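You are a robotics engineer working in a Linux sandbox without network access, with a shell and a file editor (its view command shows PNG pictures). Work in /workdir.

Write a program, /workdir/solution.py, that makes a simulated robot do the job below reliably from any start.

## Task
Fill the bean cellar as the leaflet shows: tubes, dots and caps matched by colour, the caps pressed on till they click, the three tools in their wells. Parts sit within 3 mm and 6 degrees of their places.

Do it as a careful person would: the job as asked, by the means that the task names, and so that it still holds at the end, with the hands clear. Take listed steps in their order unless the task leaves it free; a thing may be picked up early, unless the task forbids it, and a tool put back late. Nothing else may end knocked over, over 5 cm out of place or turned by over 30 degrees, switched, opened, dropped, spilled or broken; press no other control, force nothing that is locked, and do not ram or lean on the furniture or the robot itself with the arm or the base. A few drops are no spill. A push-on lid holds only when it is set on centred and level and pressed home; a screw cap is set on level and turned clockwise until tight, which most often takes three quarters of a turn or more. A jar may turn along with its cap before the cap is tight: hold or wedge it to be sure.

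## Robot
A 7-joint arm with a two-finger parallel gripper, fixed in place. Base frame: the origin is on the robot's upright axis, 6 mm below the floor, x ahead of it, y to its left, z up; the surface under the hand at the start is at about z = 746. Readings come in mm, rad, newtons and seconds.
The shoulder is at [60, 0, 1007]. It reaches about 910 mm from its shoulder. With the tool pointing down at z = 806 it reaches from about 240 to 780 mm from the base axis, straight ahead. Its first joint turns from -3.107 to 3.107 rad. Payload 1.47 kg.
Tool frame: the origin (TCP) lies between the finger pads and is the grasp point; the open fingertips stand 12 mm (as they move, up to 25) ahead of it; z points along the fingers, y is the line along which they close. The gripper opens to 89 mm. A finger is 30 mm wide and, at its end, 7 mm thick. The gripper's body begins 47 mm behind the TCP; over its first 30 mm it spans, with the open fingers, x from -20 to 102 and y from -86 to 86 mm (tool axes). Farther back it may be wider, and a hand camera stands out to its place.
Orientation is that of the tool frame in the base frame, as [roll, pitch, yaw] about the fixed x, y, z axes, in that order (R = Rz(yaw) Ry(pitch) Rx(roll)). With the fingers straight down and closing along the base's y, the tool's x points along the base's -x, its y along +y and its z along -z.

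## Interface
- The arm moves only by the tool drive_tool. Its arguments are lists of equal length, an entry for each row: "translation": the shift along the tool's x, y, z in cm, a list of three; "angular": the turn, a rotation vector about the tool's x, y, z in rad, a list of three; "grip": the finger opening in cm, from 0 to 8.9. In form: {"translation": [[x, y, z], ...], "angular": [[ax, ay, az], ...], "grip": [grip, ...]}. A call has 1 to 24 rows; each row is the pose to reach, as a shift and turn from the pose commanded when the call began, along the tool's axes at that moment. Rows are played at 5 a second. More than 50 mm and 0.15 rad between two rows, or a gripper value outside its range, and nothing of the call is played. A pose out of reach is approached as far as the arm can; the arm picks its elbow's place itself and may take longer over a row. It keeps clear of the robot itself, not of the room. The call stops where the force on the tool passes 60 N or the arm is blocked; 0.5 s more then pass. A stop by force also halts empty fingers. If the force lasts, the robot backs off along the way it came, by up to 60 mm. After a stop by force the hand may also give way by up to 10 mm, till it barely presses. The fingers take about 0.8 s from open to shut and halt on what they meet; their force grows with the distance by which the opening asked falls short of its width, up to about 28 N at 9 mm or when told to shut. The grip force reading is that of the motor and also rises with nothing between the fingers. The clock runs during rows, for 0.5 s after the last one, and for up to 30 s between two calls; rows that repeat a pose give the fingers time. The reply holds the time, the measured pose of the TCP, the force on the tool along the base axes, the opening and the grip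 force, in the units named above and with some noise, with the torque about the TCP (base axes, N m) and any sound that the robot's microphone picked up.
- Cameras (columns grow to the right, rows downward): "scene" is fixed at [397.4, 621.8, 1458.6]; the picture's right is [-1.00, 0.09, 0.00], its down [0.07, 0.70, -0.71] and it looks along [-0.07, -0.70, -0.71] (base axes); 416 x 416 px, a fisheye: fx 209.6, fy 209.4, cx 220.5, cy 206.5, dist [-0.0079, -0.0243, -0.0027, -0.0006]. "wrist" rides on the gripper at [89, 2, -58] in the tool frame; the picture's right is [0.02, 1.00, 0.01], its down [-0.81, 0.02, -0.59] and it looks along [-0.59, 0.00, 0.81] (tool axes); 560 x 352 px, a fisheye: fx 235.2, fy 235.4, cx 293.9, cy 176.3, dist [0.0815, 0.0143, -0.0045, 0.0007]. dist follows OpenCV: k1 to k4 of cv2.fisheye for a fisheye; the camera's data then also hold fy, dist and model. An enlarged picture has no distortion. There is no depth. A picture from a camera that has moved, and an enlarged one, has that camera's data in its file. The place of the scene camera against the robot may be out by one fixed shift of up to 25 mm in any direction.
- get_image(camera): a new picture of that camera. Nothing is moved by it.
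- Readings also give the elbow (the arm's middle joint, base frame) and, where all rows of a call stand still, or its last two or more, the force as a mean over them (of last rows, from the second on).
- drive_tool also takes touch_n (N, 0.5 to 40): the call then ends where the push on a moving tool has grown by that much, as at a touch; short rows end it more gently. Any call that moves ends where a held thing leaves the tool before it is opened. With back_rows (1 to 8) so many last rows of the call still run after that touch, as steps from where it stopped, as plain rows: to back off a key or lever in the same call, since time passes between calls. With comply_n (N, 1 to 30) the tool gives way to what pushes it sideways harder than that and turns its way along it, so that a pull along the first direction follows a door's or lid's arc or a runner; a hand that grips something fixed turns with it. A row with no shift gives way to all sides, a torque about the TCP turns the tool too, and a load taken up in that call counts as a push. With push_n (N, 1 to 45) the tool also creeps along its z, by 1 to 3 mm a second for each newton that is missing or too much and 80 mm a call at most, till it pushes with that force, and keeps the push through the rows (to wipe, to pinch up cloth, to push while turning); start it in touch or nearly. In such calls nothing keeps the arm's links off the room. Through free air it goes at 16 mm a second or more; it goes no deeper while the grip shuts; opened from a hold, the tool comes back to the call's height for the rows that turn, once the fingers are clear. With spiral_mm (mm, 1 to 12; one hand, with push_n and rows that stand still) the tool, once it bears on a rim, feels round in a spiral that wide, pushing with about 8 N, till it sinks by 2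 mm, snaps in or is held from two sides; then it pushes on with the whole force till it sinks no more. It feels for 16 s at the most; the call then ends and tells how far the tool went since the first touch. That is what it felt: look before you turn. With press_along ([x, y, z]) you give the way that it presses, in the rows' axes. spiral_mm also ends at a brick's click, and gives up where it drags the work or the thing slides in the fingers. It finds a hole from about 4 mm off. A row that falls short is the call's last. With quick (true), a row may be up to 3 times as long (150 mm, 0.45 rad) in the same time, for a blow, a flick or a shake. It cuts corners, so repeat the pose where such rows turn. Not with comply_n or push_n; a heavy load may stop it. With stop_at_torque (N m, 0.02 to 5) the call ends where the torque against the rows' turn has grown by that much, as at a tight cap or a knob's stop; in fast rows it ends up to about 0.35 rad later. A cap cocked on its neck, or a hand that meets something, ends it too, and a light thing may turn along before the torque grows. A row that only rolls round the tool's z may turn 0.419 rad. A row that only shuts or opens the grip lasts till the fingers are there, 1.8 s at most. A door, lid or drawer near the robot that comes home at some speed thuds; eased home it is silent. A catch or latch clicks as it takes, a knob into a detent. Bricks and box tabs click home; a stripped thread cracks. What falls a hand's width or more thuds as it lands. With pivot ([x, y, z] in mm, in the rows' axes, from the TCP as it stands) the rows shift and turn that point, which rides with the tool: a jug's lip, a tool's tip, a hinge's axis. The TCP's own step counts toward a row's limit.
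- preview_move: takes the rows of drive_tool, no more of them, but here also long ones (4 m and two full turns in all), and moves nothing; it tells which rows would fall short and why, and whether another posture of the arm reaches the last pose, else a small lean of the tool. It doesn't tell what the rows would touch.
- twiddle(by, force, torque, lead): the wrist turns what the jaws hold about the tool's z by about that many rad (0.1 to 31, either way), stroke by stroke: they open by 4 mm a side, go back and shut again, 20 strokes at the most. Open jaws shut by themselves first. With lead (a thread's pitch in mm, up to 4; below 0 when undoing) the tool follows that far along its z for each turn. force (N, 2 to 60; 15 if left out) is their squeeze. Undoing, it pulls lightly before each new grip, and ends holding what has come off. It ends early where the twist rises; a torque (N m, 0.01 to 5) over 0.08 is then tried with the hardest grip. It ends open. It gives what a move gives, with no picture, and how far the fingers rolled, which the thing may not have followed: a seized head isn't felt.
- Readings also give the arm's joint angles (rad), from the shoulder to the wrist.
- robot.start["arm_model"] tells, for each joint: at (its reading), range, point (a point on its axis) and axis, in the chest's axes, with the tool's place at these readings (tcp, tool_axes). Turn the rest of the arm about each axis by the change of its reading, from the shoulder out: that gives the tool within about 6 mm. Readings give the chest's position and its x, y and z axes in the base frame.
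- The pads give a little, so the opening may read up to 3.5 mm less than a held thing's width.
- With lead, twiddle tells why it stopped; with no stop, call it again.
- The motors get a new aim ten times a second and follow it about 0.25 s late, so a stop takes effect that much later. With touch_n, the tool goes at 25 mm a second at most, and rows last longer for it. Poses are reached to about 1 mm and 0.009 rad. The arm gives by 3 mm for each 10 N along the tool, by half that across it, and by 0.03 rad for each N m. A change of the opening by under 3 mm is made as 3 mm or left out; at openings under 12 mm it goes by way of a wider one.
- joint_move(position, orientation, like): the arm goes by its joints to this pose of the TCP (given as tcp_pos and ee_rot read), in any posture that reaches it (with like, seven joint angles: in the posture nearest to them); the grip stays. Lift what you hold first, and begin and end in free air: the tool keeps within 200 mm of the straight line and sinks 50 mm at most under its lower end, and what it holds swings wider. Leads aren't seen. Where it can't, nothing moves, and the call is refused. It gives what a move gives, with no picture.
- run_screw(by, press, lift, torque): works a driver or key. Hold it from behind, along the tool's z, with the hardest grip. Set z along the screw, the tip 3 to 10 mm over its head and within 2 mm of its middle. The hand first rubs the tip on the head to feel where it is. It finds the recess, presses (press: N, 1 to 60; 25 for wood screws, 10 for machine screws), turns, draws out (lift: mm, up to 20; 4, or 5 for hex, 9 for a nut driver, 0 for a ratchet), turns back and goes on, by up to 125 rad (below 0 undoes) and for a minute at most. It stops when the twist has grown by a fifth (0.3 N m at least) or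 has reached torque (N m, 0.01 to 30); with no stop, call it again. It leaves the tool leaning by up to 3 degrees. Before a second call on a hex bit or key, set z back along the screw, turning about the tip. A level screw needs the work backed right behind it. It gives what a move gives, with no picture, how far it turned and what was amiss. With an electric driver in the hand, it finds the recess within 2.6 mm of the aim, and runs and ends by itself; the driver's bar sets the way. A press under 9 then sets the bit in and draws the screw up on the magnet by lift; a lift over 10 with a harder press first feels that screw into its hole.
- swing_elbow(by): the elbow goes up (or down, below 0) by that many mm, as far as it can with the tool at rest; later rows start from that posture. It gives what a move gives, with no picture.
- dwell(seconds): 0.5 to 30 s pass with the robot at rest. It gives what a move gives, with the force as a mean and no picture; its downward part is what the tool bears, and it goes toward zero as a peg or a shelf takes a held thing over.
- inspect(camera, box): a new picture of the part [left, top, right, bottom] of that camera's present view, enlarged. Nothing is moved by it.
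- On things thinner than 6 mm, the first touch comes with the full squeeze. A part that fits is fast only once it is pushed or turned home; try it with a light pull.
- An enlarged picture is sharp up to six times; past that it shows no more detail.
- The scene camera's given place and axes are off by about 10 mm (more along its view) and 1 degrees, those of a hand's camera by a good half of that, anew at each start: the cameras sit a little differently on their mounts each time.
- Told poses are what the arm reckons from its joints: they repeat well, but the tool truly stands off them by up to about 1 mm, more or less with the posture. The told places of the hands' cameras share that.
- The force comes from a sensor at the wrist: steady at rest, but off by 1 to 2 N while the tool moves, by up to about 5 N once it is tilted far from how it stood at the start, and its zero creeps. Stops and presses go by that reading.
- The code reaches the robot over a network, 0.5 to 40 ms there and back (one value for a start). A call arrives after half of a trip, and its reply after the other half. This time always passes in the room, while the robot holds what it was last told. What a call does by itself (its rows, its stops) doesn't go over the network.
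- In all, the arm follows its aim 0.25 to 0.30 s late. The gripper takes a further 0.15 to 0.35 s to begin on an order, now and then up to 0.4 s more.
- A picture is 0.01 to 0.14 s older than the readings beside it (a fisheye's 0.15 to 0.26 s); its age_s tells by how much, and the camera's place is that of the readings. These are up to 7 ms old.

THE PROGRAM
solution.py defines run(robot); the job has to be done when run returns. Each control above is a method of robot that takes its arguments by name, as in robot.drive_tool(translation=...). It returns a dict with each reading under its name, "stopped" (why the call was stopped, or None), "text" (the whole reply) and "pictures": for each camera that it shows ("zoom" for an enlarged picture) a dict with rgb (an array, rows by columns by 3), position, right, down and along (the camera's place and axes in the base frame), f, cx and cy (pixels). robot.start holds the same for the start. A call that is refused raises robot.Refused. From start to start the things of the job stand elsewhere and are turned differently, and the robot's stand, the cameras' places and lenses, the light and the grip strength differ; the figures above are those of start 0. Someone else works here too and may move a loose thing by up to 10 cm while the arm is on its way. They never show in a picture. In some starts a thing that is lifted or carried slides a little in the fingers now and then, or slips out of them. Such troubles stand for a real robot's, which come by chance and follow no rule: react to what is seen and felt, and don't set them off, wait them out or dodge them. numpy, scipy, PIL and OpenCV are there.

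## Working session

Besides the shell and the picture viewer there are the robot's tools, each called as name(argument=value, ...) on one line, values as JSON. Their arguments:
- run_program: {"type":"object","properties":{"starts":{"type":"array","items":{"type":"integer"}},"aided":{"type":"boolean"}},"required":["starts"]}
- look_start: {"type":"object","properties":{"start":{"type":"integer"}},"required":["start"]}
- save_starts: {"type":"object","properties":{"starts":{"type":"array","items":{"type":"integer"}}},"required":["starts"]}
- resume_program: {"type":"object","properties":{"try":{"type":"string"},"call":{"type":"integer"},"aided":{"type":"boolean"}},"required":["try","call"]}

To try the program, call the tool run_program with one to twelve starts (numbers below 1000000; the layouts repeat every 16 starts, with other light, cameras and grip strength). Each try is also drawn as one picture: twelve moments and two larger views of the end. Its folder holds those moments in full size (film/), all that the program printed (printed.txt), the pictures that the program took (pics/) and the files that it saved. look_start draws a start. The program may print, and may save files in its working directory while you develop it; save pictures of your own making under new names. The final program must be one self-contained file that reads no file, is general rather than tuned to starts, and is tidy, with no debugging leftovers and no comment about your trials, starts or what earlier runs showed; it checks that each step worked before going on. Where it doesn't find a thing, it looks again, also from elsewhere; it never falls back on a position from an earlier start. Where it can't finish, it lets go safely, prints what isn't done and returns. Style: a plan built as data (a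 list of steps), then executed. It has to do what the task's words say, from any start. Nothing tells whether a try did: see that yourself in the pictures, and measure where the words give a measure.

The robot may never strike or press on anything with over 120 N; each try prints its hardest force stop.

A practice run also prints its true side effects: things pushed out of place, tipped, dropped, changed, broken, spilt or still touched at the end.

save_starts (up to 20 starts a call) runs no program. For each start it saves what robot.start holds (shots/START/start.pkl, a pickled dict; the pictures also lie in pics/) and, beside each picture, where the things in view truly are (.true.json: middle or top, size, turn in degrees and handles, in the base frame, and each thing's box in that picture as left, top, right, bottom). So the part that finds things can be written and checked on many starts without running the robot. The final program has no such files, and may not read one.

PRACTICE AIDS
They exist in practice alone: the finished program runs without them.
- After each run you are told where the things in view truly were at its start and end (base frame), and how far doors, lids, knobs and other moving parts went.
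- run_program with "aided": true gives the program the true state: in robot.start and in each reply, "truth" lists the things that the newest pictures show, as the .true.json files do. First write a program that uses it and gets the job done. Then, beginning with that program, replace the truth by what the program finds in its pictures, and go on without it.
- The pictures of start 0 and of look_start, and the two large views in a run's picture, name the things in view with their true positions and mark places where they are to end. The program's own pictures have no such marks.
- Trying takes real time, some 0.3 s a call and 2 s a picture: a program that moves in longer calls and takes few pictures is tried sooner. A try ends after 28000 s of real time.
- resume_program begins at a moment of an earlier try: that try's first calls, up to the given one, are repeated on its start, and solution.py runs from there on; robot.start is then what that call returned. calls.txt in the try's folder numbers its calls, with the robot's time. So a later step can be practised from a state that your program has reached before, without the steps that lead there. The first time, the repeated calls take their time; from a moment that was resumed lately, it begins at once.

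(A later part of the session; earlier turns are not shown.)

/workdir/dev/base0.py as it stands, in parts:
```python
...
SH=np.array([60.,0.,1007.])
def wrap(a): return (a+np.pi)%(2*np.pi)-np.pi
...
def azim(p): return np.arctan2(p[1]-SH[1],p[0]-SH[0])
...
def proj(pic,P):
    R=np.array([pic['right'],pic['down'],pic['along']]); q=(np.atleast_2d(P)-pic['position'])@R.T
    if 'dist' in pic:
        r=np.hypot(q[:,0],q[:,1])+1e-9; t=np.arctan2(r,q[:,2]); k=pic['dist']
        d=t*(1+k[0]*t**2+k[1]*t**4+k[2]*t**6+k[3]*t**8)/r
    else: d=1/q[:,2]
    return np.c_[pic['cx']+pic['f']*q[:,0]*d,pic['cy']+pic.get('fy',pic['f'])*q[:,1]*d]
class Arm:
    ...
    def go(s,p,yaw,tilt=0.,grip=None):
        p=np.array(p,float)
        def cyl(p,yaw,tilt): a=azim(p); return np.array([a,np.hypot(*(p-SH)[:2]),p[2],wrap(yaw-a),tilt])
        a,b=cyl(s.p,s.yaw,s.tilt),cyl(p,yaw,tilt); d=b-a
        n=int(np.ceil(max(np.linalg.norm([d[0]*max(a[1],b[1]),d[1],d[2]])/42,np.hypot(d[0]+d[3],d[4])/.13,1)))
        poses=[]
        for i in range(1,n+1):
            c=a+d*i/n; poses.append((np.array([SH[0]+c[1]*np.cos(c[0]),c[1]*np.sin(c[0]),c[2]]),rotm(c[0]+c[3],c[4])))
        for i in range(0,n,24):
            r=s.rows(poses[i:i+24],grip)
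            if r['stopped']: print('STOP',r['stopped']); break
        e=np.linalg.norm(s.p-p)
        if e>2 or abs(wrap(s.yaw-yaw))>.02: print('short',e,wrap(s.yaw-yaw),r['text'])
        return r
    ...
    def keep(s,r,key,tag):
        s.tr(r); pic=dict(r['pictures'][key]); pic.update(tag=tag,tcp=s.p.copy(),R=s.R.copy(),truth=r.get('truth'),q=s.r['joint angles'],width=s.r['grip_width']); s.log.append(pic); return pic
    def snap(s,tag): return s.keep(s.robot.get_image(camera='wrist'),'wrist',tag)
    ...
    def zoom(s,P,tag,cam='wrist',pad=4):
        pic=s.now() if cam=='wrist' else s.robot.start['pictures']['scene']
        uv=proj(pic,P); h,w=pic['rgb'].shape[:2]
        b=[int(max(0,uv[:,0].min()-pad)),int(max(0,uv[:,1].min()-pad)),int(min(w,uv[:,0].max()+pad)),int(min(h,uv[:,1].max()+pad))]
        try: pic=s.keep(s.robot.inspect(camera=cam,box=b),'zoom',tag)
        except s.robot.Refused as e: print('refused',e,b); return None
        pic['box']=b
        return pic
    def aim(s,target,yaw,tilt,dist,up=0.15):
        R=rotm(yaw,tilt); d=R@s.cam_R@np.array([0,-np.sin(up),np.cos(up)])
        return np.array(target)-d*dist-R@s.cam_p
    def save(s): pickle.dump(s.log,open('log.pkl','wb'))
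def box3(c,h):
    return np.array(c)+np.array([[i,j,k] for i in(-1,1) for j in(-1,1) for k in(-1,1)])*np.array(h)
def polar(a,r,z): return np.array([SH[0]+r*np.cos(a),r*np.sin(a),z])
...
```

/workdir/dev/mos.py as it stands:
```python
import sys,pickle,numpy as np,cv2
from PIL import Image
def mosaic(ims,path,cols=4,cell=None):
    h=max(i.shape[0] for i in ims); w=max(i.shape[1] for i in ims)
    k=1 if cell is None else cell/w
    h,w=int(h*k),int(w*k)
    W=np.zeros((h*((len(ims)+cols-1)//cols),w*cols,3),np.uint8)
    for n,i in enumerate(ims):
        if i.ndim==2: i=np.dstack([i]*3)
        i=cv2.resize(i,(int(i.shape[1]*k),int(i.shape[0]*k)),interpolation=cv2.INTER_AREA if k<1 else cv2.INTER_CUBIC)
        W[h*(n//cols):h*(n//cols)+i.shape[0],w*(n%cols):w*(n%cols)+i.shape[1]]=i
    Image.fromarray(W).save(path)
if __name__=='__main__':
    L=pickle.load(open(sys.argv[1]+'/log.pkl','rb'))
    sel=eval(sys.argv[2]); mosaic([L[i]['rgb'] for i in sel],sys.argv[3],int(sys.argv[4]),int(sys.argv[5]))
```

View /workdir/pics/a.png

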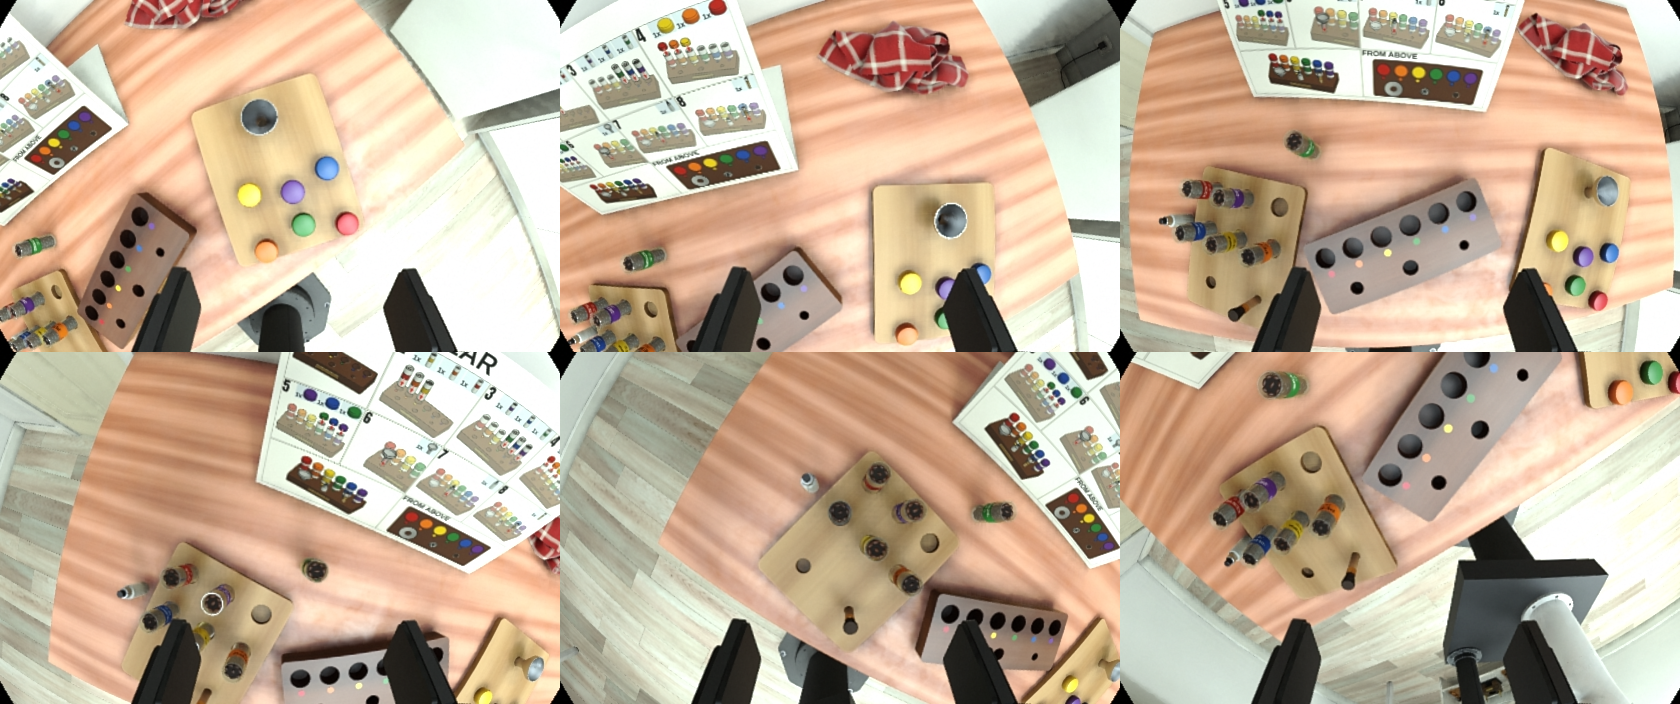

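View /workdir/pics/b.png

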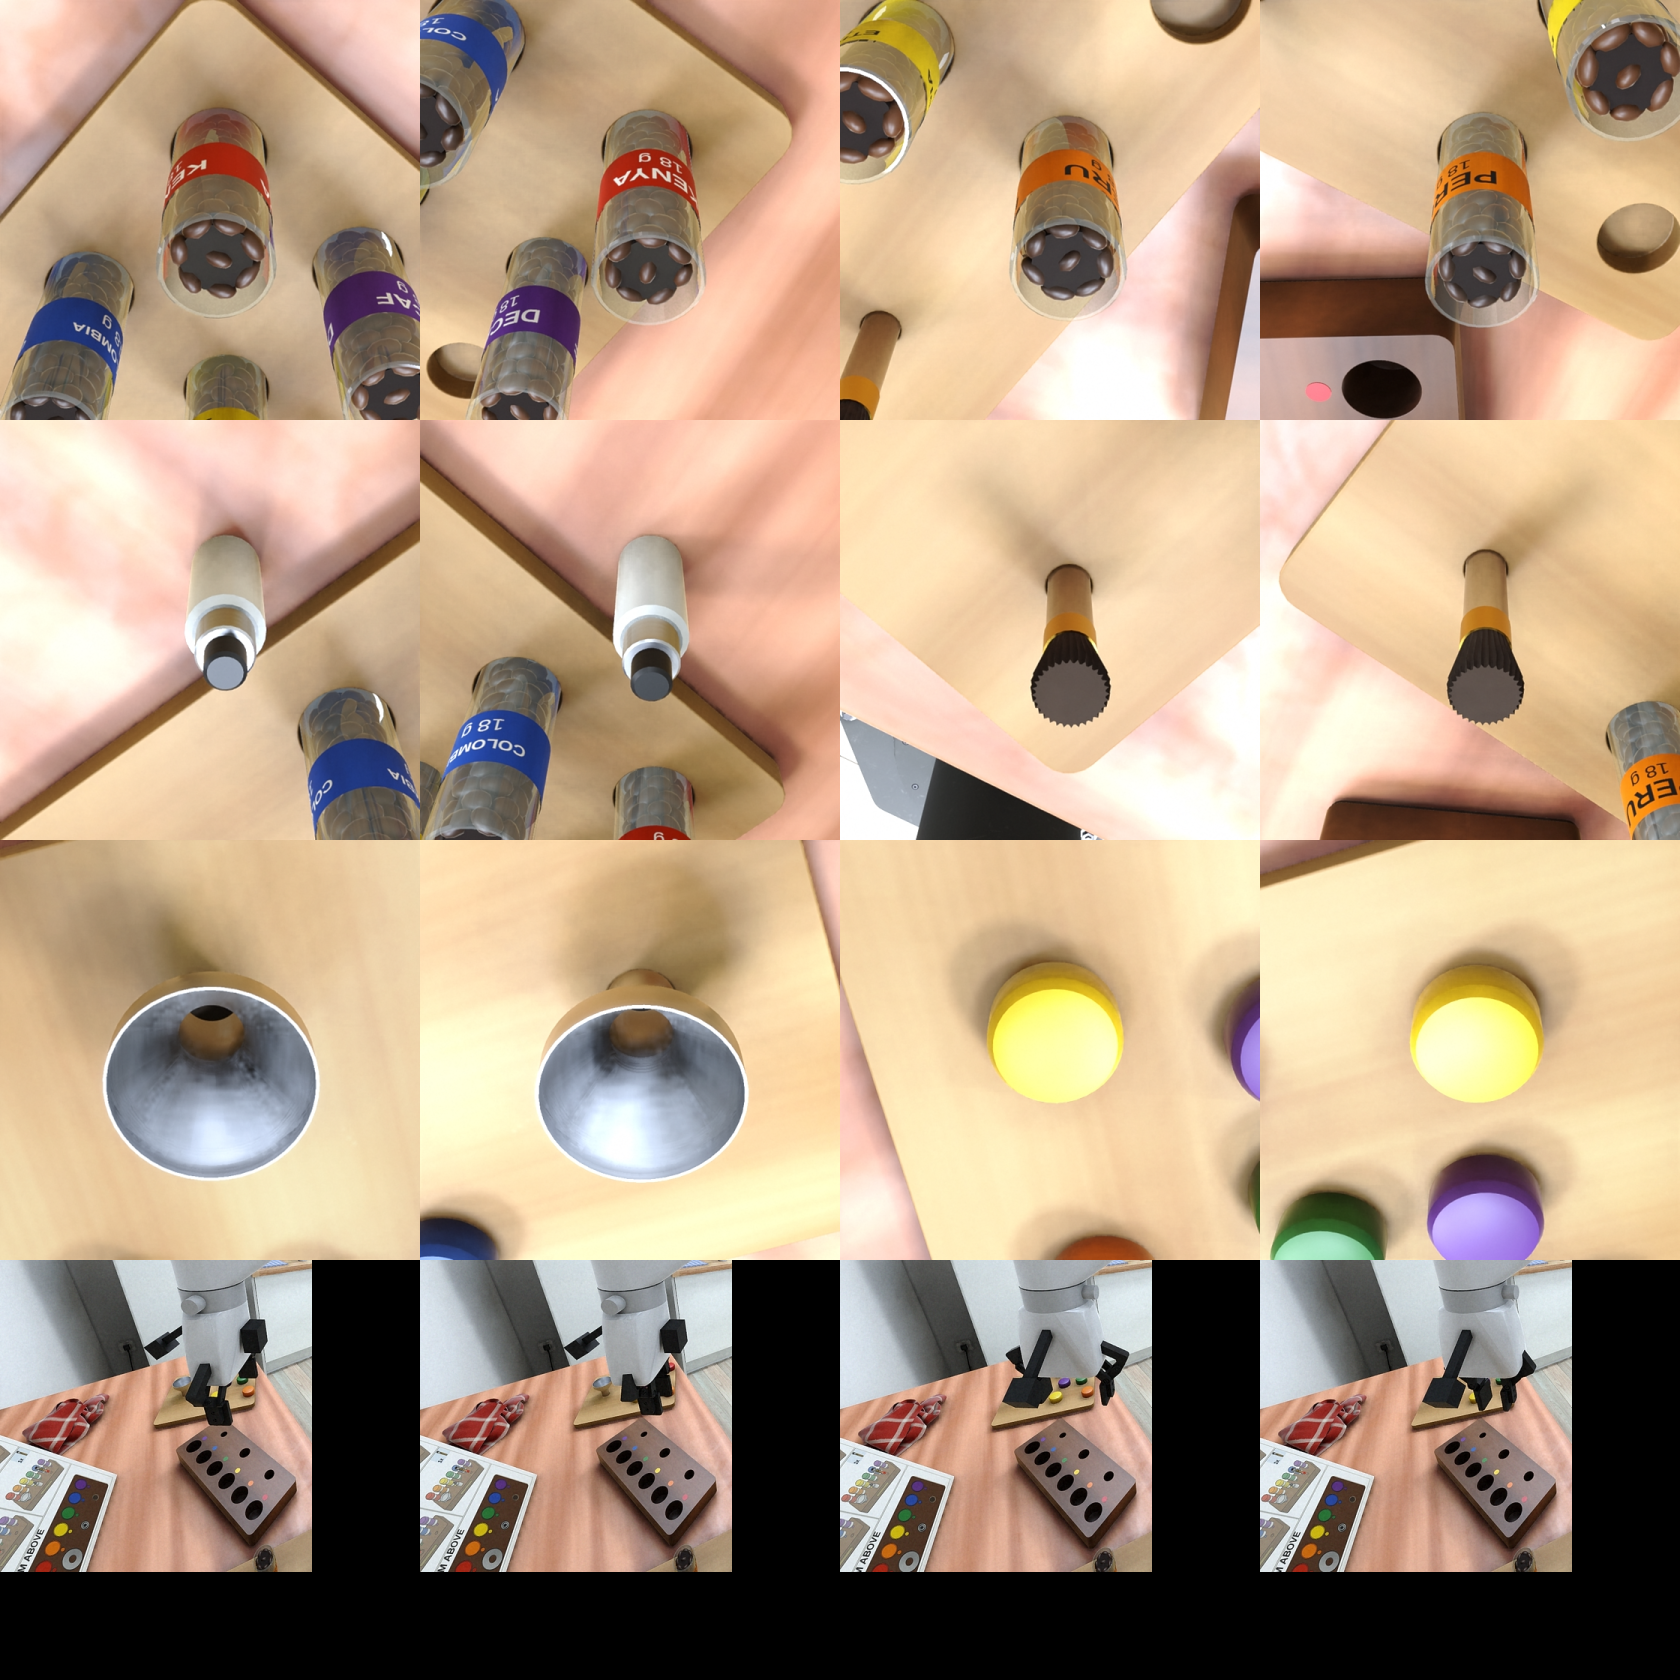

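```bash
cd /workdir; cat > dev/geo1.py <<'EOF'
import sys; sys.path.insert(0,'dev')
from base0 import *
from mos import mosaic
from scipy.optimize import least_squares
from scipy.ndimage import map_coordinates, gaussian_filter1d
np.set_printoptions(precision=3,suppress=True,linewidth=150)
L=pickle.load(open('runs/004_start14/log.pkl','rb'))
def corr(pic,c):
    R=np.array([pic['right'],pic['down'],pic['along']]).T
    R2=R@Rot.from_rotvec(c[3:]).as_matrix()
    return dict(pic,position=pic['position']+R@c[:3],right=R2[:,0],down=R2[:,1],along=R2[:,2])
def back(pic,uv,z):
    d=np.c_[(uv[:,0]-pic['cx'])/pic['f'],(uv[:,1]-pic['cy'])/pic['f'],np.ones(len(uv))]@np.array([pic['right'],pic['down'],pic['along']])
    return pic['position']+d*((z-pic['position'][2])/d[:,2])[:,None]
def edges(pic,c,r,span,n=60):
    a=np.arange(n)*2*np.pi/n; u=np.c_[np.cos(a),np.sin(a),0*a]; t=np.arange(-span,span,.1)
    P=c+u[:,None]*(r+t)[None,:,None]; uv=proj(pic,P.reshape(-1,3))
    v=np.stack([map_coordinates(pic['rgb'][...,k].astype(float),[uv[:,1],uv[:,0]],order=1) for k in range(3)],-1).reshape(n,len(t),3)
    g=np.linalg.norm(gaussian_filter1d(v,3,axis=1,order=1),axis=2); i=g.argmax(1)
    return uv.reshape(n,len(t),2)[np.arange(n),i]
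if __name__=='__main__':
    B=[p for p in L if p['tag']=='block']
    for p in B: print(p['box'],p['f'],p['cx'],p['cy'],p['rgb'].shape)
    Rb=Rot.from_euler('z',-33,degrees=True).as_matrix(); c0=np.array([457,268,790.])
    xs,ys=np.meshgrid(np.arange(-160,160,.25),np.arange(70,-70,-.25))
    ims=[]
    for p in B[:2]:
        uv=proj(p,c0+np.c_[xs.ravel(),ys.ravel(),0*xs.ravel()]@Rb.T).astype('f4').reshape(*xs.shape,2)
        ims.append(cv2.remap(p['rgb'],uv[...,0],uv[...,1],cv2.INTER_CUBIC))
    mosaic(ims,'pics/a.png',1)
    mosaic([p['rgb'] for p in B],'pics/b.png',3,420)
EOF
python3 dev/geo1.py
```

```text
[156, 57, 409, 234] 499.4 277.4 354.5 (560, 560, 3)
[204, 1, 336, 238] 533.0 308.7 429.8 (560, 560, 3)
[161, 72, 411, 199] 513.3 268.5 376.2 (560, 560, 3)
[148, 38, 417, 219] 455.4 277.4 385.9 (560, 560, 3)
[160, 2, 383, 238] 515.6 306.7 429.5 (560, 560, 3)
[182, 0, 403, 238] 509.8 250.5 430.9 (560, 560, 3)
```

View /workdir/pics/a.png

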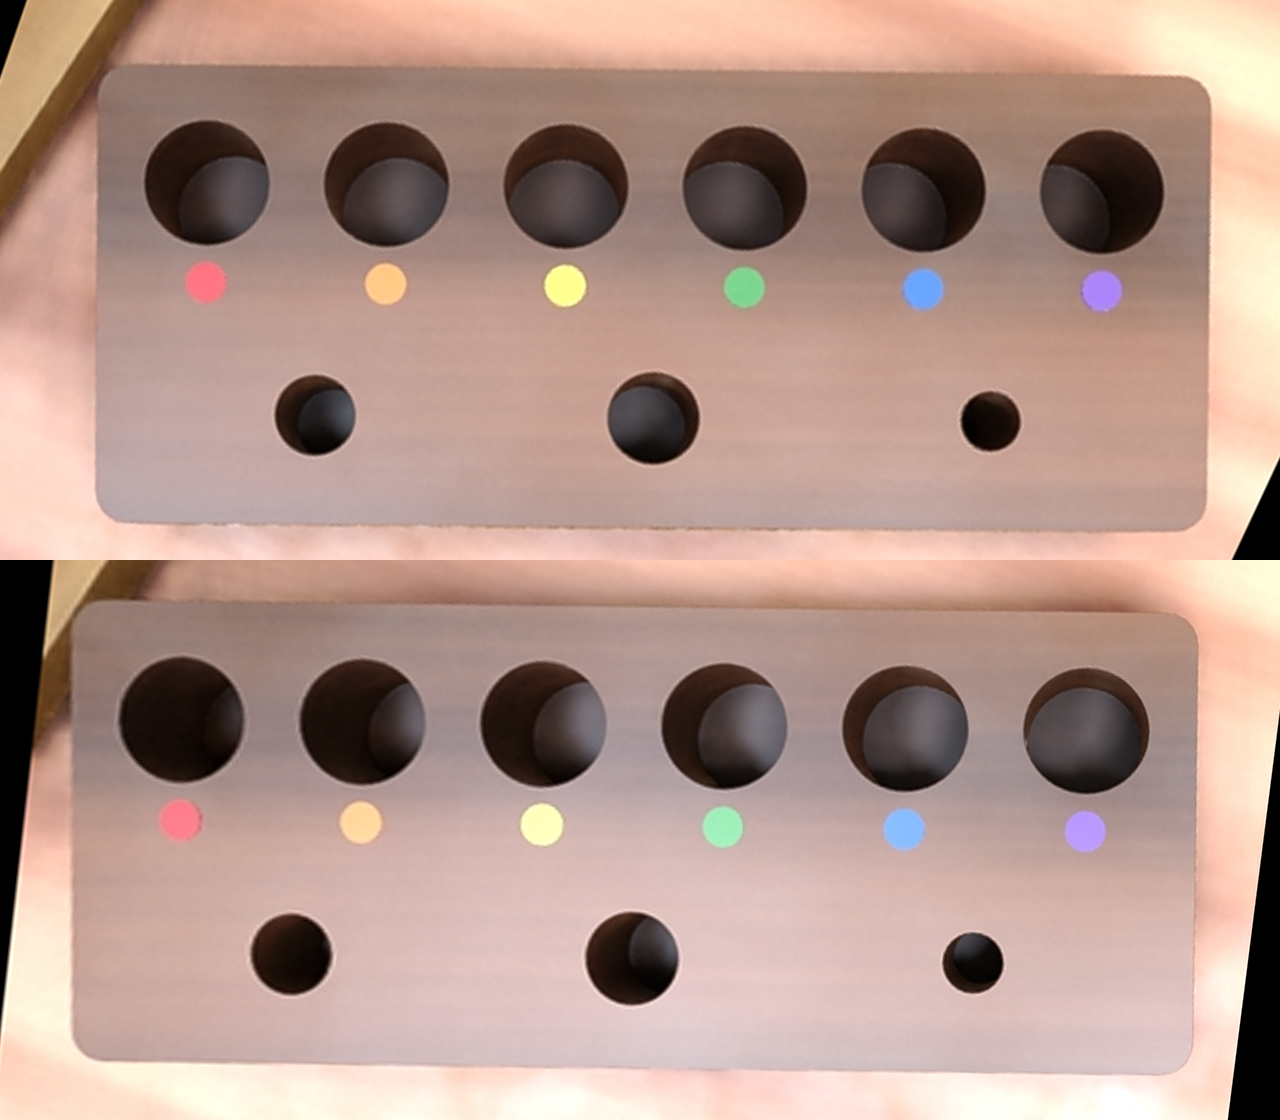

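```bash
cd /workdir; cat > dev/geo2.py <<'EOF'
import sys; sys.path.insert(0,'dev')
from geo1 import *
B=[p for p in L if p['tag']=='block']
F=np.array([[-112.5+45*i,28,15.6] for i in range(6)]+[[-85,-30,10.1],[0,-30,11.5],[85,-30,7.5]]+[[-112.5+45*i,3,5] for i in range(6)])
def world(b,F): return np.c_[b[:2]+b[4]*F[:,:2]@Rot.from_euler('z',b[3]).as_matrix()[:2,:2].T,np.full(len(F),b[2])]
b0=np.array([457,268,790,np.radians(-33),1.])
obs=[]
for p in B:
    g=cv2.GaussianBlur(p['rgb'].mean(2),(0,0),8); best=None
    for dx in range(-16,17):
        for dy in range(-16,17):
            b=b0+[dx,dy,0,0,0]; uv=proj(p,world(b,F[:9])); s=map_coordinates(g,uv.T[::-1],order=1).sum()
            if best is None or s<best[0]: best=(s,b)
    b=best[1]
    for span in (5,3,1.5):
        E=[edges(p,c,f[2]*b[4],span) for c,f in zip(world(b,F),F)]
        def res(x):
            bb=np.r_[x[:2],790,x[2:]]
            return np.concatenate([np.linalg.norm(back(p,e,790)-c,axis=1)-f[2]*bb[4] for e,c,f in zip(E,world(bb,F),F)])
        x=least_squares(res,b[[0,1,3,4]],loss='soft_l1',f_scale=.2).x; b=np.r_[x[:2],790,x[2:]]
    print(b); obs.append(E)
def res(x,free,use):
    c,b=x[:6],x[6:11]; G=F+(x[12:].reshape(-1,3) if free else 0); out=[]
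    W=world(b,G); W[9:,2]+=x[11]
    for k in use:
        q=corr(B[k],c)
        out+=[np.linalg.norm(back(q,e,w[2])-w,axis=1)-f[2]*b[4] for e,w,f in zip(obs[k],W,G)]
    return np.concatenate(out+[x[12:]*.05])
for free,use in [(1,range(6)),(0,range(6)),(0,[0,1,3,4]),(0,[0,2,5]),(0,[1,2,3,4,5])]:
    r=least_squares(res,np.r_[np.zeros(6),b0,0,np.zeros(45*free)],args=(free,use),loss='soft_l1',f_scale=.1,x_scale='jac')
    print(free,use,r.x[:3],np.degrees(r.x[3:6]),r.x[6:12],np.median(abs(r.fun)))
    if free: print(F+r.x[12:].reshape(-1,3)); np.save('dev/c14.npy',r.x[:12])
EOF
python3 dev/geo2.py
```

```text
[457.384 262.313 790.     -0.585   0.995]
[455.708 269.563 790.     -0.588   1.005]
[458.175 269.98  790.     -0.594   1.001]
[455.87  266.443 790.     -0.567   1.003]
[458.608 266.125 790.     -0.574   1.002]
[459.503 269.239 790.     -0.572   1.003]
1 range(0, 6) [  4.287 -26.505 170.508] [ 0.086 -2.79   6.108] [457.576 268.379 788.293  -0.701   0.428   0.314] 0.2541800617646113
[[-112.922   28.154   15.86 ]
 [ -67.537   28.22    15.7  ]
 [ -22.377   28.2     15.657]
 [  22.775   28.029   15.656]
 [  67.699   27.839   15.56 ]
 [ 112.128   28.055   15.596]
 [ -84.8    -30.207   10.161]
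 [   0.01   -29.961   11.565]
 [  85.039  -30.053    7.578]
 [-112.524    2.76     5.301]
 [ -67.456    3.064    5.21 ]
 [ -22.356    3.071    5.222]
 [  22.652    2.94     5.101]
 [  67.695    2.83     5.255]
 [ 111.943    3.051    5.228]]
0 range(0, 6) [  3.772 -26.728 171.632] [ 0.07  -2.444  5.262] [457.582 268.365 788.413  -0.685   0.424   0.164] 0.274543096533703
0 [0, 1, 3, 4] [ 10.661 -10.18   56.275] [ 0.074 -3.946  9.541] [457.607 267.869 786.47   -0.76    0.819   0.53 ] 0.43326519345382986
0 [0, 2, 5] [  0.419 -33.11  226.869] [ 1.187  0.252 -2.388] [457.758 268.523 789.501  -0.541   0.236   0.209] 0.06427435440311413
0 [1, 2, 3, 4, 5] [-2.926 -8.945 40.121] [ 0.115  0.736 -0.957] [457.459 268.354 784.987  -0.556   0.877   0.585] 0.33816109938843786
```

```bash
cd /workdir; cat > dev/leaf.py <<'EOF'
import sys; sys.path.insert(0,'dev')
from geo1 import *
def ld(n): return {k:np.array(v) for k,v in json.load(open(f'runs/003_start4/pics/00{n}_zoom.json')).items()}
O=[(ld(2),(17.5,245),(-1,1)),(ld(3),(235,25),(1,1)),(ld(5),(368.5,156),(1,0)),(ld(6),(325,388),(-1,0))]
def pt(x,a,b):
    u=np.array([np.cos(x[2]),np.sin(x[2]),0]); n=np.array([-u[1],u[0],0]); v=n*np.sin(x[3])+np.array([0,0,np.cos(x[3])])
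    return np.array([x[0],x[1],748])+u*a*x[4]/2+v*b*x[5]
r=least_squares(lambda x:np.concatenate([proj(p,pt(x,*ab))[0]-uv for p,uv,ab in O]),[700,550,-.8,.5,420,300])
print(r.x,r.fun,np.degrees(r.x[3]),[pt(r.x,*o[2]) for o in O])
EOF
python3 dev/leaf.py; python3 - <<'EOF'
import pickle,numpy as np,sys
sys.path.insert(0,'/workdir/dev')
from base0 import *
np.set_printoptions(precision=2,suppress=True,linewidth=150)
for s in range(16):
    d=pickle.load(open(f'/workdir/shots/{s}/start.pkl','rb')); p=d['pictures']['wrist']; R=Rot.from_euler('xyz',d['ee_rot']).as_matrix()
    t={x['name']:x for f in('scene','wrist') for x in json.load(open(f'/workdir/shots/{s}/pics/000_{f}.true.json'))['things']}
    b=azim(t['bean cellar block']['centre']); az=[np.degrees(azim(x['centre'])-b) for x in t.values()]
    print(s,R.T@(p['position']-d['tcp_pos']),R.T@p['along'],R.T@p['right'],p['f'],p['cx'],p['cy'],p['rgb'].shape,p['age_s'],'az %.0f hand %.0f range %.0f %.0f'%(np.degrees(b),np.degrees(azim(d['tcp_pos'])),min(az),max(az)),[(n,x['size']) for n,x in t.items() if 'board' in n or 'lea' in n])
EOF
```

```text
[631.782 612.985  -0.68    0.519 406.207 289.907] [-0.942 -3.12   1.66   4.557 -1.992 -2.521 -1.481 -3.886] 29.727617839818237 [array([564.155, 852.452, 999.753]), array([880.11 , 597.154, 999.753]), array([789.759, 485.337, 748.   ]), array([473.805, 740.634, 748.   ])]
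0 [ 90.31   2.54 -56.6 ] [-0.59 -0.    0.81] [0.01 1.   0.01] 235.2 293.9 176.3 (352, 560, 3) 0.188 az 34 hand 26 range -37 44 []
1 [ 89.29   6.23 -57.59] [-0.5   0.06  0.86] [ 0.05  1.   -0.04] 237.6 275.8 175.0 (352, 560, 3) 0.193 az 41 hand 85 range -34 37 []
2 [ 87.1    5.92 -58.  ] [-0.49  0.05  0.87] [-0.    1.   -0.06] 251.9 289.1 173.2 (352, 560, 3) 0.249 az 40 hand 54 range -44 40 []
3 [ 87.98  -4.03 -57.57] [-0.59  0.03  0.81] [-0.05  1.   -0.07] 255.7 278.1 179.5 (352, 560, 3) 0.165 az -17 hand -30 range -41 52 []
4 [ 86.3   -2.57 -59.7 ] [-0.48  0.05  0.88] [0.11 0.99 0.01] 243.0 279.6 175.2 (352, 560, 3) 0.196 az 38 hand 56 range -31 41 []
5 [ 86.02   5.97 -59.  ] [-0.59  0.03  0.81] [0.07 1.   0.01] 249.5 292.2 174.9 (352, 560, 3) 0.189 az 31 hand 61 range -34 39 []
6 [ 92.2   4.4 -55.8] [-0.44 -0.05  0.89] [0.04 1.   0.07] 253.3 274.6 172.2 (352, 560, 3) 0.223 az 25 hand 17 range -26 49 []
7 [ 87.5    0.63 -57.2 ] [-0.49  0.06  0.87] [ 0.08  1.   -0.02] 257.0 272.0 165.4 (352, 560, 3) 0.156 az 38 hand 84 range -38 43 []
8 [ 89.6    1.93 -56.1 ] [-0.46 -0.02  0.89] [0.03 1.   0.04] 257.7 277.5 185.3 (352, 560, 3) 0.231 az -37 hand -44 range -31 60 []
9 [ 88.2   -1.39 -61.5 ] [-0.53 -0.04  0.85] [-0.03  1.    0.02] 231.6 296.8 168.8 (352, 560, 3) 0.202 az 39 hand 47 range -36 49 []
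10 [ 95.6    4.16 -57.81] [-0.51 -0.04  0.86] [-0.03  1.    0.03] 236.7 280.6 184.5 (352, 560, 3) 0.203 az 30 hand 27 range -39 44 []
11 [ 93.2   -2.25 -57.  ] [-0.56 -0.06  0.83] [-0.02  1.    0.05] 238.5 273.4 173.7 (352, 560, 3) 0.187 az 34 hand 82 range -34 40 [('bean tube board', [222.0, 275.0, 17.0])]
12 [ 90.42   6.07 -56.63] [-0.58 -0.01  0.82] [0.08 0.99 0.06] 230.5 294.5 165.5 (352, 560, 3) 0.186 az 41 hand 17 range -40 41 []
13 [ 93.6    1.72 -61.2 ] [-0.46  0.02  0.89] [ 0.01  1.   -0.02] 234.0 292.8 179.5 (352, 560, 3) 0.186 az 26 hand 18 range -29 43 []
14 [ 94.2   -2.88 -56.9 ] [-0.49 -0.01  0.87] [0.01 1.   0.01] 255.2 281.5 177.9 (352, 560, 3) 0.245 az 34 hand 33 range -45 39 []
15 [ 84.1   3.3 -55.1] [-0.56  0.01  0.83] [0.07 1.   0.04] 250.6 293.1 170.4 (352, 560, 3) 0.184 az 25 hand 43 range -37 50 []
```

```bash
cd /workdir; python3 - <<'EOF'
s=open('dev/base0.py').read()
s=s.replace("        for i in range(0,n,24):\n","        poses+=[poses[-1]]*3\n        for i in range(0,len(poses),24):\n").replace("print('short',e,wrap(s.yaw-yaw),r['text'])","print('short',e,wrap(s.yaw-yaw))")
open('dev/base0.py','w').write(s)
EOF
cat > dev/exp2.py <<'EOF'
def run(robot):
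    A=Arm(robot); T=A.truth; B=T['bean cellar block']; c=np.array(B['centre']); z0,z1=B['foot_top_z']; c[2]=z1
    az=azim(c); by=np.radians(B['yaw'])
    A.keep(robot.start,'wrist','start')
    A.go(polar(azim(A.p),480,1090),azim(A.p),0.5)
    for da,r,t in [(-.75,440,.6),(-.5,600,.55),(-.25,440,.6),(0,560,.5),(.3,440,.6),(.55,600,.55),(.85,440,.6)]:
        A.go(polar(az+da,r,1060),az+da,t); A.snap('survey')
    corners=c+np.array([[i*B['size'][0]/2,j*B['size'][1]/2,0] for i in(-1,0,1) for j in(-1,1)])@Rot.from_euler('z',by).as_matrix().T
    A.go(A.aim(c,az,.6,270),az,.6); A.zoom(corners,'block')
    for psi,h in [(1.5,220),(2.4,110),(.8,110),(-.8,110),(-2.4,110),(-1.5,220)]:
        A.go(c+[0,0,h],az+psi,0); A.zoom(corners,'block')
    A.go(A.aim(c,az-1.5,.5,290),az-1.5,.5); A.zoom(corners,'block')
    rng=np.random.default_rng(int(c[0]))
    names=[n for n in T if 'board' not in n and 'block' not in n and ('tube' in n or n in('bean mister','grinder brush','bean funnel'))]
    for n in sorted(names,key=lambda n:azim(T[n]['centre'])):
        p=np.array(T[n]['centre']); a=azim(p); r=np.hypot(*(p-SH)[:2]); top=T[n]['foot_top_z'][1]
        tilt=np.clip((r-690)/220,0,.6); psi=0 if tilt>0 else rng.uniform(-1.5,1.5)
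        if 'green bean' in n: psi=2.2; tilt=0
        if 'green bean' in n and r>690: continue
        h=np.array(T[n]['size'])/2+8
        A.go([p[0],p[1],z0+175],a+psi,tilt); A.zoom(box3(p,h),n)
        A.go([p[0],p[1],z0+125],a+psi,tilt); A.zoom(box3(p,h),n)
    A.log[0]['all']=T
    A.save()
EOF
cat dev/base0.py dev/exp2.py > solution.py
```

```text
(no output)
```

run_program(starts=[16,19,22,25,12,20], aided=true)

```text
start 16: the program ran to its end; ended at 125 s after 92 calls; force stops 0; side effects: none; picture: runs/005_start16/film.png
truly, at the start (base frame, mm): bean cellar block middle [515.0, 309.0, 767.0], turned -31.0 degrees; red bean tube middle [603.0, 14.0, 796.0], turned 86.0 degrees; orange bean tube middle [170.0, 546.0, 791.0], turned -89.0 degrees; yellow bean tube middle [647.0, -34.0, 796.0], turned 27.0 degrees; green bean tube middle [612.0, 111.0, 796.0], turned 158.0 degrees; blue bean tube middle [559.0, 63.0, 796.0], turned 28.0 degrees; purple bean tube middle [656.0, 62.0, 796.0], turned 142.0 degrees; bean funnel middle [243.0, 399.0, 782.0], turned -109.0 degrees; bean mister middle [761.0, 89.0, 789.0], turned 71.0 degrees; grinder brush middle [693.0, 164.0, 794.0], turned -163.0 degrees; red tube cap middle [356.0, 528.0, 772.0], turned -49.0 degrees; orange tube cap middle [249.0, 501.0, 772.0], turned 112.0 degrees; yellow tube cap middle [299.0, 583.0, 772.0], turned -157.0 degrees; green tube cap middle [369.0, 441.0, 772.0], turned 124.0 degrees; blue tube cap middle [401.0, 500.0, 772.0], turned -26.0 degrees; purple tube cap middle [325.0, 484.0, 772.0], turned 91.0 degrees
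truly, at the end (base frame, mm): bean cellar block middle [515.0, 309.0, 767.0], turned -31.0 degrees; red bean tube middle [603.0, 14.0, 796.0], turned 86.0 degrees; orange bean tube middle [170.0, 546.0, 791.0], turned -89.0 degrees; yellow bean tube middle [647.0, -34.0, 796.0], turned 27.0 degrees; green bean tube middle [612.0, 111.0, 796.0], turned 158.0 degrees; blue bean tube middle [559.0, 63.0, 796.0], turned 28.0 degrees; purple bean tube middle [656.0, 62.0, 796.0], turned 142.0 degrees; bean funnel middle [243.0, 399.0, 782.0], turned -109.0 degrees; bean mister middle [761.0, 89.0, 789.0], turned 71.0 degrees; grinder brush middle [693.0, 164.0, 794.0], turned -163.0 degrees; red tube cap middle [356.0, 528.0, 772.0], turned -49.0 degrees; orange tube cap middle [249.0, 501.0, 772.0], turned 112.0 degrees; yellow tube cap middle [299.0, 583.0, 772.0], turned -157.0 degrees; green tube cap middle [369.0, 441.0, 772.0], turned 124.0 degrees; blue tube cap middle [401.0, 500.0, 772.0], turned -26.0 degrees; purple tube cap middle [325.0, 484.0, 772.0], turned 91.0 degrees

start 19: the program ran to its end; ended at 118 s after 93 calls; force stops 0; side effects: none; picture: runs/005_start19/film.png
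truly, at the start (base frame, mm): bean cellar block middle [473.0, -124.0, 765.0], turned -15.0 degrees; red bean tube middle [554.0, 202.0, 796.0], turned -70.0 degrees; orange bean tube middle [458.0, 285.0, 790.0], turned -145.0 degrees; yellow bean tube middle [474.0, 140.0, 796.0], turned 42.0 degrees; green bean tube middle [610.0, 92.0, 790.0], turned -40.0 degrees; blue bean tube middle [547.0, 133.0, 796.0], turned 19.0 degrees; purple bean tube middle [467.0, 72.0, 796.0], turned 0.0 degrees; bean funnel middle [576.0, -424.0, 781.0], turned -107.0 degrees; bean mister middle [530.0, 285.0, 783.0], turned -85.0 degrees; grinder brush middle [369.0, 97.0, 793.0], turned -128.0 degrees; red tube cap middle [488.0, -326.0, 770.0], turned 167.0 degrees; orange tube cap middle [448.0, -467.0, 770.0], turned 22.0 degrees; yellow tube cap middle [371.0, -489.0, 770.0], turned -41.0 degrees; green tube cap middle [380.0, -418.0, 770.0], turned 67.0 degrees; blue tube cap middle [423.0, -321.0, 770.0], turned -71.0 degrees; purple tube cap middle [477.0, -404.0, 770.0], turned 74.0 degrees
truly, at the end (base frame, mm): bean cellar block middle [473.0, -124.0, 765.0], turned -15.0 degrees; red bean tube middle [554.0, 202.0, 796.0], turned -70.0 degrees; orange bean tube middle [458.0, 285.0, 790.0], turned -145.0 degrees; yellow bean tube middle [474.0, 140.0, 796.0], turned 42.0 degrees; green bean tube middle [610.0, 92.0, 790.0], turned -40.0 degrees; blue bean tube middle [547.0, 133.0, 796.0], turned 19.0 degrees; purple bean tube middle [467.0, 72.0, 796.0], turned 0.0 degrees; bean funnel middle [576.0, -424.0, 781.0], turned -107.0 degrees; bean mister middle [530.0, 285.0, 783.0], turned -85.0 degrees; grinder brush middle [369.0, 97.0, 793.0], turned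 -128.0 degrees; red tube cap middle [488.0, -326.0, 770.0], turned 167.0 degrees; orange tube cap middle [448.0, -467.0, 770.0], turned 22.0 degrees; yellow tube cap middle [371.0, -489.0, 770.0], turned -41.0 degrees; green tube cap middle [380.0, -418.0, 770.0], turned 67.0 degrees; blue tube cap middle [423.0, -321.0, 770.0], turned -71.0 degrees; purple tube cap middle [477.0, -404.0, 770.0], turned 74.0 degrees

start 22: the program crashed; ended at 2 s after 2 calls; force stops 0; side effects: none; picture: runs/005_start22/film.png
truly, at the start (base frame, mm): bean cellar block middle [480.0, 198.0, 757.0], turned -4.0 degrees; red bean tube middle [851.0, 117.0, 786.0], turned 17.0 degrees; orange bean tube middle [199.0, 503.0, 781.0], turned 123.0 degrees; yellow bean tube middle [254.0, 568.0, 781.0], turned -135.0 degrees; green bean tube middle [809.0, 62.0, 786.0], turned -145.0 degrees; blue bean tube middle [757.0, 100.0, 786.0], turned -90.0 degrees; purple bean tube middle [799.0, 156.0, 786.0], turned 98.0 degrees; bean funnel middle [341.0, 467.0, 772.0], turned 49.0 degrees; bean mister middle [706.0, 139.0, 779.0], turned 159.0 degrees; grinder brush middle [740.0, -5.0, 784.0], turned -71.0 degrees; red tube cap middle [347.0, 339.0, 762.0], turned 137.0 degrees; orange tube cap middle [316.0, 282.0, 762.0], turned -60.0 degrees; green tube cap middle [246.0, 315.0, 762.0], turned 38.0 degrees; blue tube cap middle [299.0, 383.0, 762.0], turned 180.0 degrees; bean tube board middle [745.0, 84.0, 745.0], turned -37.0 degrees
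truly, at the end (base frame, mm): bean cellar block middle [480.0, 198.0, 757.0], turned -4.0 degrees; red bean tube middle [851.0, 117.0, 786.0], turned 17.0 degrees; green bean tube middle [809.0, 62.0, 786.0], turned -145.0 degrees; blue bean tube middle [757.0, 100.0, 786.0], turned -90.0 degrees; purple bean tube middle [799.0, 156.0, 786.0], turned 98.0 degrees; bean mister middle [706.0, 139.0, 779.0], turned 159.0 degrees; grinder brush middle [740.0, -5.0, 784.0], turned -71.0 degrees; red tube cap middle [347.0, 339.0, 762.0], turned 137.0 degrees; orange tube cap middle [316.0, 282.0, 762.0], turned -60.0 degrees; green tube cap middle [246.0, 315.0, 762.0], turned 38.0 degrees; blue tube cap middle [299.0, 383.0, 762.0], turned 180.0 degrees; bean tube board middle [745.0, 84.0, 745.0], turned -37.0 degrees
Traceback (most recent call last):
  File "solution.py", line 81, in run
    A.go(polar(azim(A.p),480,1090),azim(A.p),0.5)
    ~~~~^^^^^^^^^^^^^^^^^^^^^^^^^^^^^^^^^^^^^^^^^
  File "solution.py", line 43, in go
    r=s.rows(poses[i:i+24],grip)
  File "solution.py", line 32, in rows
    return s.note(s.robot.drive_tool(translation=T,angular=A,grip=[s.grip/10]*len(T),**kw))
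                  ~~~~~~~~~~~~~~~~~~^^^^^^^^^^^^^^^^^^^^^^^^^^^^^^^^^^^^^^^^^^^^^^^^^^^^^^
Refused: row 1 steps farther than a row can; nothing moved

start 25: the program ran to its end; ended at 117 s after 93 calls; force stops 0; side effects: none; picture: runs/005_start25/film.png
truly, at the start (base frame, mm): bean cellar block middle [406.0, 279.0, 755.0], turned -43.0 degrees; red bean tube middle [597.0, 181.0, 785.0], turned 172.0 degrees; orange bean tube middle [647.0, 135.0, 785.0], turned -115.0 degrees; yellow bean tube middle [647.0, 234.0, 785.0], turned 124.0 degrees; green bean tube middle [382.0, 484.0, 780.0], turned 51.0 degrees; blue bean tube middle [696.0, 188.0, 785.0], turned 55.0 degrees; purple bean tube middle [696.0, 89.0, 785.0], turned -13.0 degrees; bean funnel middle [229.0, 555.0, 770.0], turned -174.0 degrees; bean mister middle [542.0, 98.0, 778.0], turned -3.0 degrees; grinder brush middle [617.0, 28.0, 783.0], turned 169.0 degrees; red tube cap middle [218.0, 432.0, 760.0], turned 147.0 degrees; orange tube cap middle [133.0, 521.0, 760.0], turned -125.0 degrees; yellow tube cap middle [123.0, 424.0, 760.0], turned 28.0 degrees; green tube cap middle [150.0, 375.0, 760.0], turned 0.0 degrees; blue tube cap middle [80.0, 476.0, 760.0], turned -101.0 degrees; purple tube cap middle [162.0, 466.0, 760.0], turned 78.0 degrees
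truly, at the end (base frame, mm): bean cellar block middle [406.0, 279.0, 755.0], turned -43.0 degrees; red bean tube middle [597.0, 181.0, 785.0], turned 172.0 degrees; orange bean tube middle [647.0, 135.0, 785.0], turned -115.0 degrees; yellow bean tube middle [647.0, 234.0, 785.0], turned 124.0 degrees; green bean tube middle [382.0, 484.0, 780.0], turned 51.0 degrees; blue bean tube middle [696.0, 188.0, 785.0], turned 55.0 degrees; purple bean tube middle [696.0, 89.0, 785.0], turned -13.0 degrees; bean funnel middle [229.0, 555.0, 770.0], turned -174.0 degrees; bean mister middle [542.0, 98.0, 778.0], turned -3.0 degrees; grinder brush middle [617.0, 28.0, 783.0], turned 169.0 degrees; red tube cap middle [218.0, 432.0, 760.0], turned 147.0 degrees; orange tube cap middle [133.0, 521.0, 760.0], turned -125.0 degrees; yellow tube cap middle [123.0, 424.0, 760.0], turned 28.0 degrees; green tube cap middle [150.0, 375.0, 760.0], turned 0.0 degrees; blue tube cap middle [80.0, 476.0, 760.0], turned -101.0 degrees; purple tube cap middle [162.0, 466.0, 760.0], turned 78.0 degrees
short 2.1189620100417357 0.00034254206178285784

start 12: the program ran to its end; ended at 107 s after 92 calls; force stops 0; side effects: none; picture: runs/005_start12/film.png
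truly, at the start (base frame, mm): bean cellar block middle [504.0, 389.0, 761.0], turned -76.0 degrees; red bean tube middle [294.0, 465.0, 788.0], turned -46.0 degrees; orange bean tube middle [255.0, 512.0, 788.0], turned 10.0 degrees; yellow bean tube middle [185.0, 648.0, 784.0], turned -119.0 degrees; green bean tube middle [414.0, 584.0, 784.0], turned -62.0 degrees; blue bean tube middle [307.0, 554.0, 788.0], turned -31.0 degrees; purple bean tube middle [217.0, 560.0, 788.0], turned 90.0 degrees; bean funnel middle [690.0, 183.0, 775.0], turned 22.0 degrees; bean mister middle [141.0, 600.0, 777.0], turned -161.0 degrees; grinder brush middle [216.0, 419.0, 787.0], turned 112.0 degrees; red tube cap middle [574.0, 73.0, 766.0], turned -165.0 degrees; orange tube cap middle [633.0, 147.0, 766.0], turned 49.0 degrees; yellow tube cap middle [637.0, 79.0, 766.0], turned -149.0 degrees; green tube cap middle [613.0, 12.0, 766.0], turned -13.0 degrees; blue tube cap middle [589.0, 164.0, 766.0], turned 111.0 degrees; purple tube cap middle [532.0, 100.0, 766.0], turned -131.0 degrees
truly, at the end (base frame, mm): bean cellar block middle [504.0, 389.0, 761.0], turned -76.0 degrees; red bean tube middle [294.0, 465.0, 788.0], turned -46.0 degrees; orange bean tube middle [255.0, 512.0, 788.0], turned 10.0 degrees; yellow bean tube middle [185.0, 648.0, 784.0], turned -119.0 degrees; green bean tube middle [414.0, 584.0, 784.0], turned -62.0 degrees; blue bean tube middle [307.0, 554.0, 788.0], turned -31.0 degrees; purple bean tube middle [217.0, 560.0, 788.0], turned 90.0 degrees; bean funnel middle [690.0, 183.0, 775.0], turned 22.0 degrees; bean mister middle [141.0, 600.0, 777.0], turned -161.0 degrees; grinder brush middle [216.0, 419.0, 787.0], turned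 112.0 degrees; red tube cap middle [574.0, 73.0, 766.0], turned -165.0 degrees; green tube cap middle [613.0, 12.0, 766.0], turned -13.0 degrees; purple tube cap middle [532.0, 100.0, 766.0], turned -131.0 degrees; bean tube board middle [241.0, 500.0, 750.0], turned -51.0 degrees
short 2.12497350235648 0.002532550265513578

start 20: the program ran to its end; ended at 116 s after 89 calls; force stops 0; side effects: none; picture: runs/005_start20/film.png
truly, at the start (base frame, mm): bean cellar block middle [540.0, 379.0, 765.0], turned 9.0 degrees; red bean tube middle [323.0, 667.0, 792.0], turned 145.0 degrees; orange bean tube middle [234.0, 659.0, 787.0], turned -50.0 degrees; yellow bean tube middle [390.0, 546.0, 792.0], turned -138.0 degrees; green bean tube middle [497.0, 636.0, 787.0], turned 52.0 degrees; blue bean tube middle [374.0, 634.0, 792.0], turned -162.0 degrees; purple bean tube middle [339.0, 579.0, 792.0], turned 107.0 degrees; bean funnel middle [751.0, 239.0, 779.0], turned 147.0 degrees; bean mister middle [172.0, 582.0, 780.0], turned 159.0 degrees; grinder brush middle [330.0, 480.0, 790.0], turned -41.0 degrees; red tube cap middle [692.0, 148.0, 769.0], turned -112.0 degrees; orange tube cap middle [598.0, 149.0, 769.0], turned 122.0 degrees; yellow tube cap middle [628.0, 111.0, 769.0], turned 13.0 degrees; green tube cap middle [748.0, 139.0, 769.0], turned 117.0 degrees; blue tube cap middle [630.0, 202.0, 769.0], turned -160.0 degrees; purple tube cap middle [712.0, 85.0, 769.0], turned -10.0 degrees
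truly, at the end (base frame, mm): bean cellar block middle [540.0, 379.0, 765.0], turned 9.0 degrees; red bean tube middle [323.0, 667.0, 792.0], turned 145.0 degrees; orange bean tube middle [234.0, 659.0, 787.0], turned -50.0 degrees; yellow bean tube middle [390.0, 546.0, 792.0], turned -138.0 degrees; green bean tube middle [497.0, 636.0, 787.0], turned 52.0 degrees; blue bean tube middle [374.0, 634.0, 792.0], turned -162.0 degrees; purple bean tube middle [339.0, 579.0, 792.0], turned 107.0 degrees; bean funnel middle [751.0, 239.0, 779.0], turned 147.0 degrees; bean mister middle [172.0, 582.0, 780.0], turned 159.0 degrees; grinder brush middle [330.0, 480.0, 790.0], turned -41.0 degrees; red tube cap middle [692.0, 148.0, 769.0], turned -112.0 degrees; orange tube cap middle [598.0, 149.0, 769.0], turned 122.0 degrees; yellow tube cap middle [628.0, 111.0, 769.0], turned 13.0 degrees; green tube cap middle [748.0, 139.0, 769.0], turned 117.0 degrees; blue tube cap middle [630.0, 202.0, 769.0], turned -160.0 degrees; purple tube cap middle [712.0, 85.0, 769.0], turned -10.0 degrees
```

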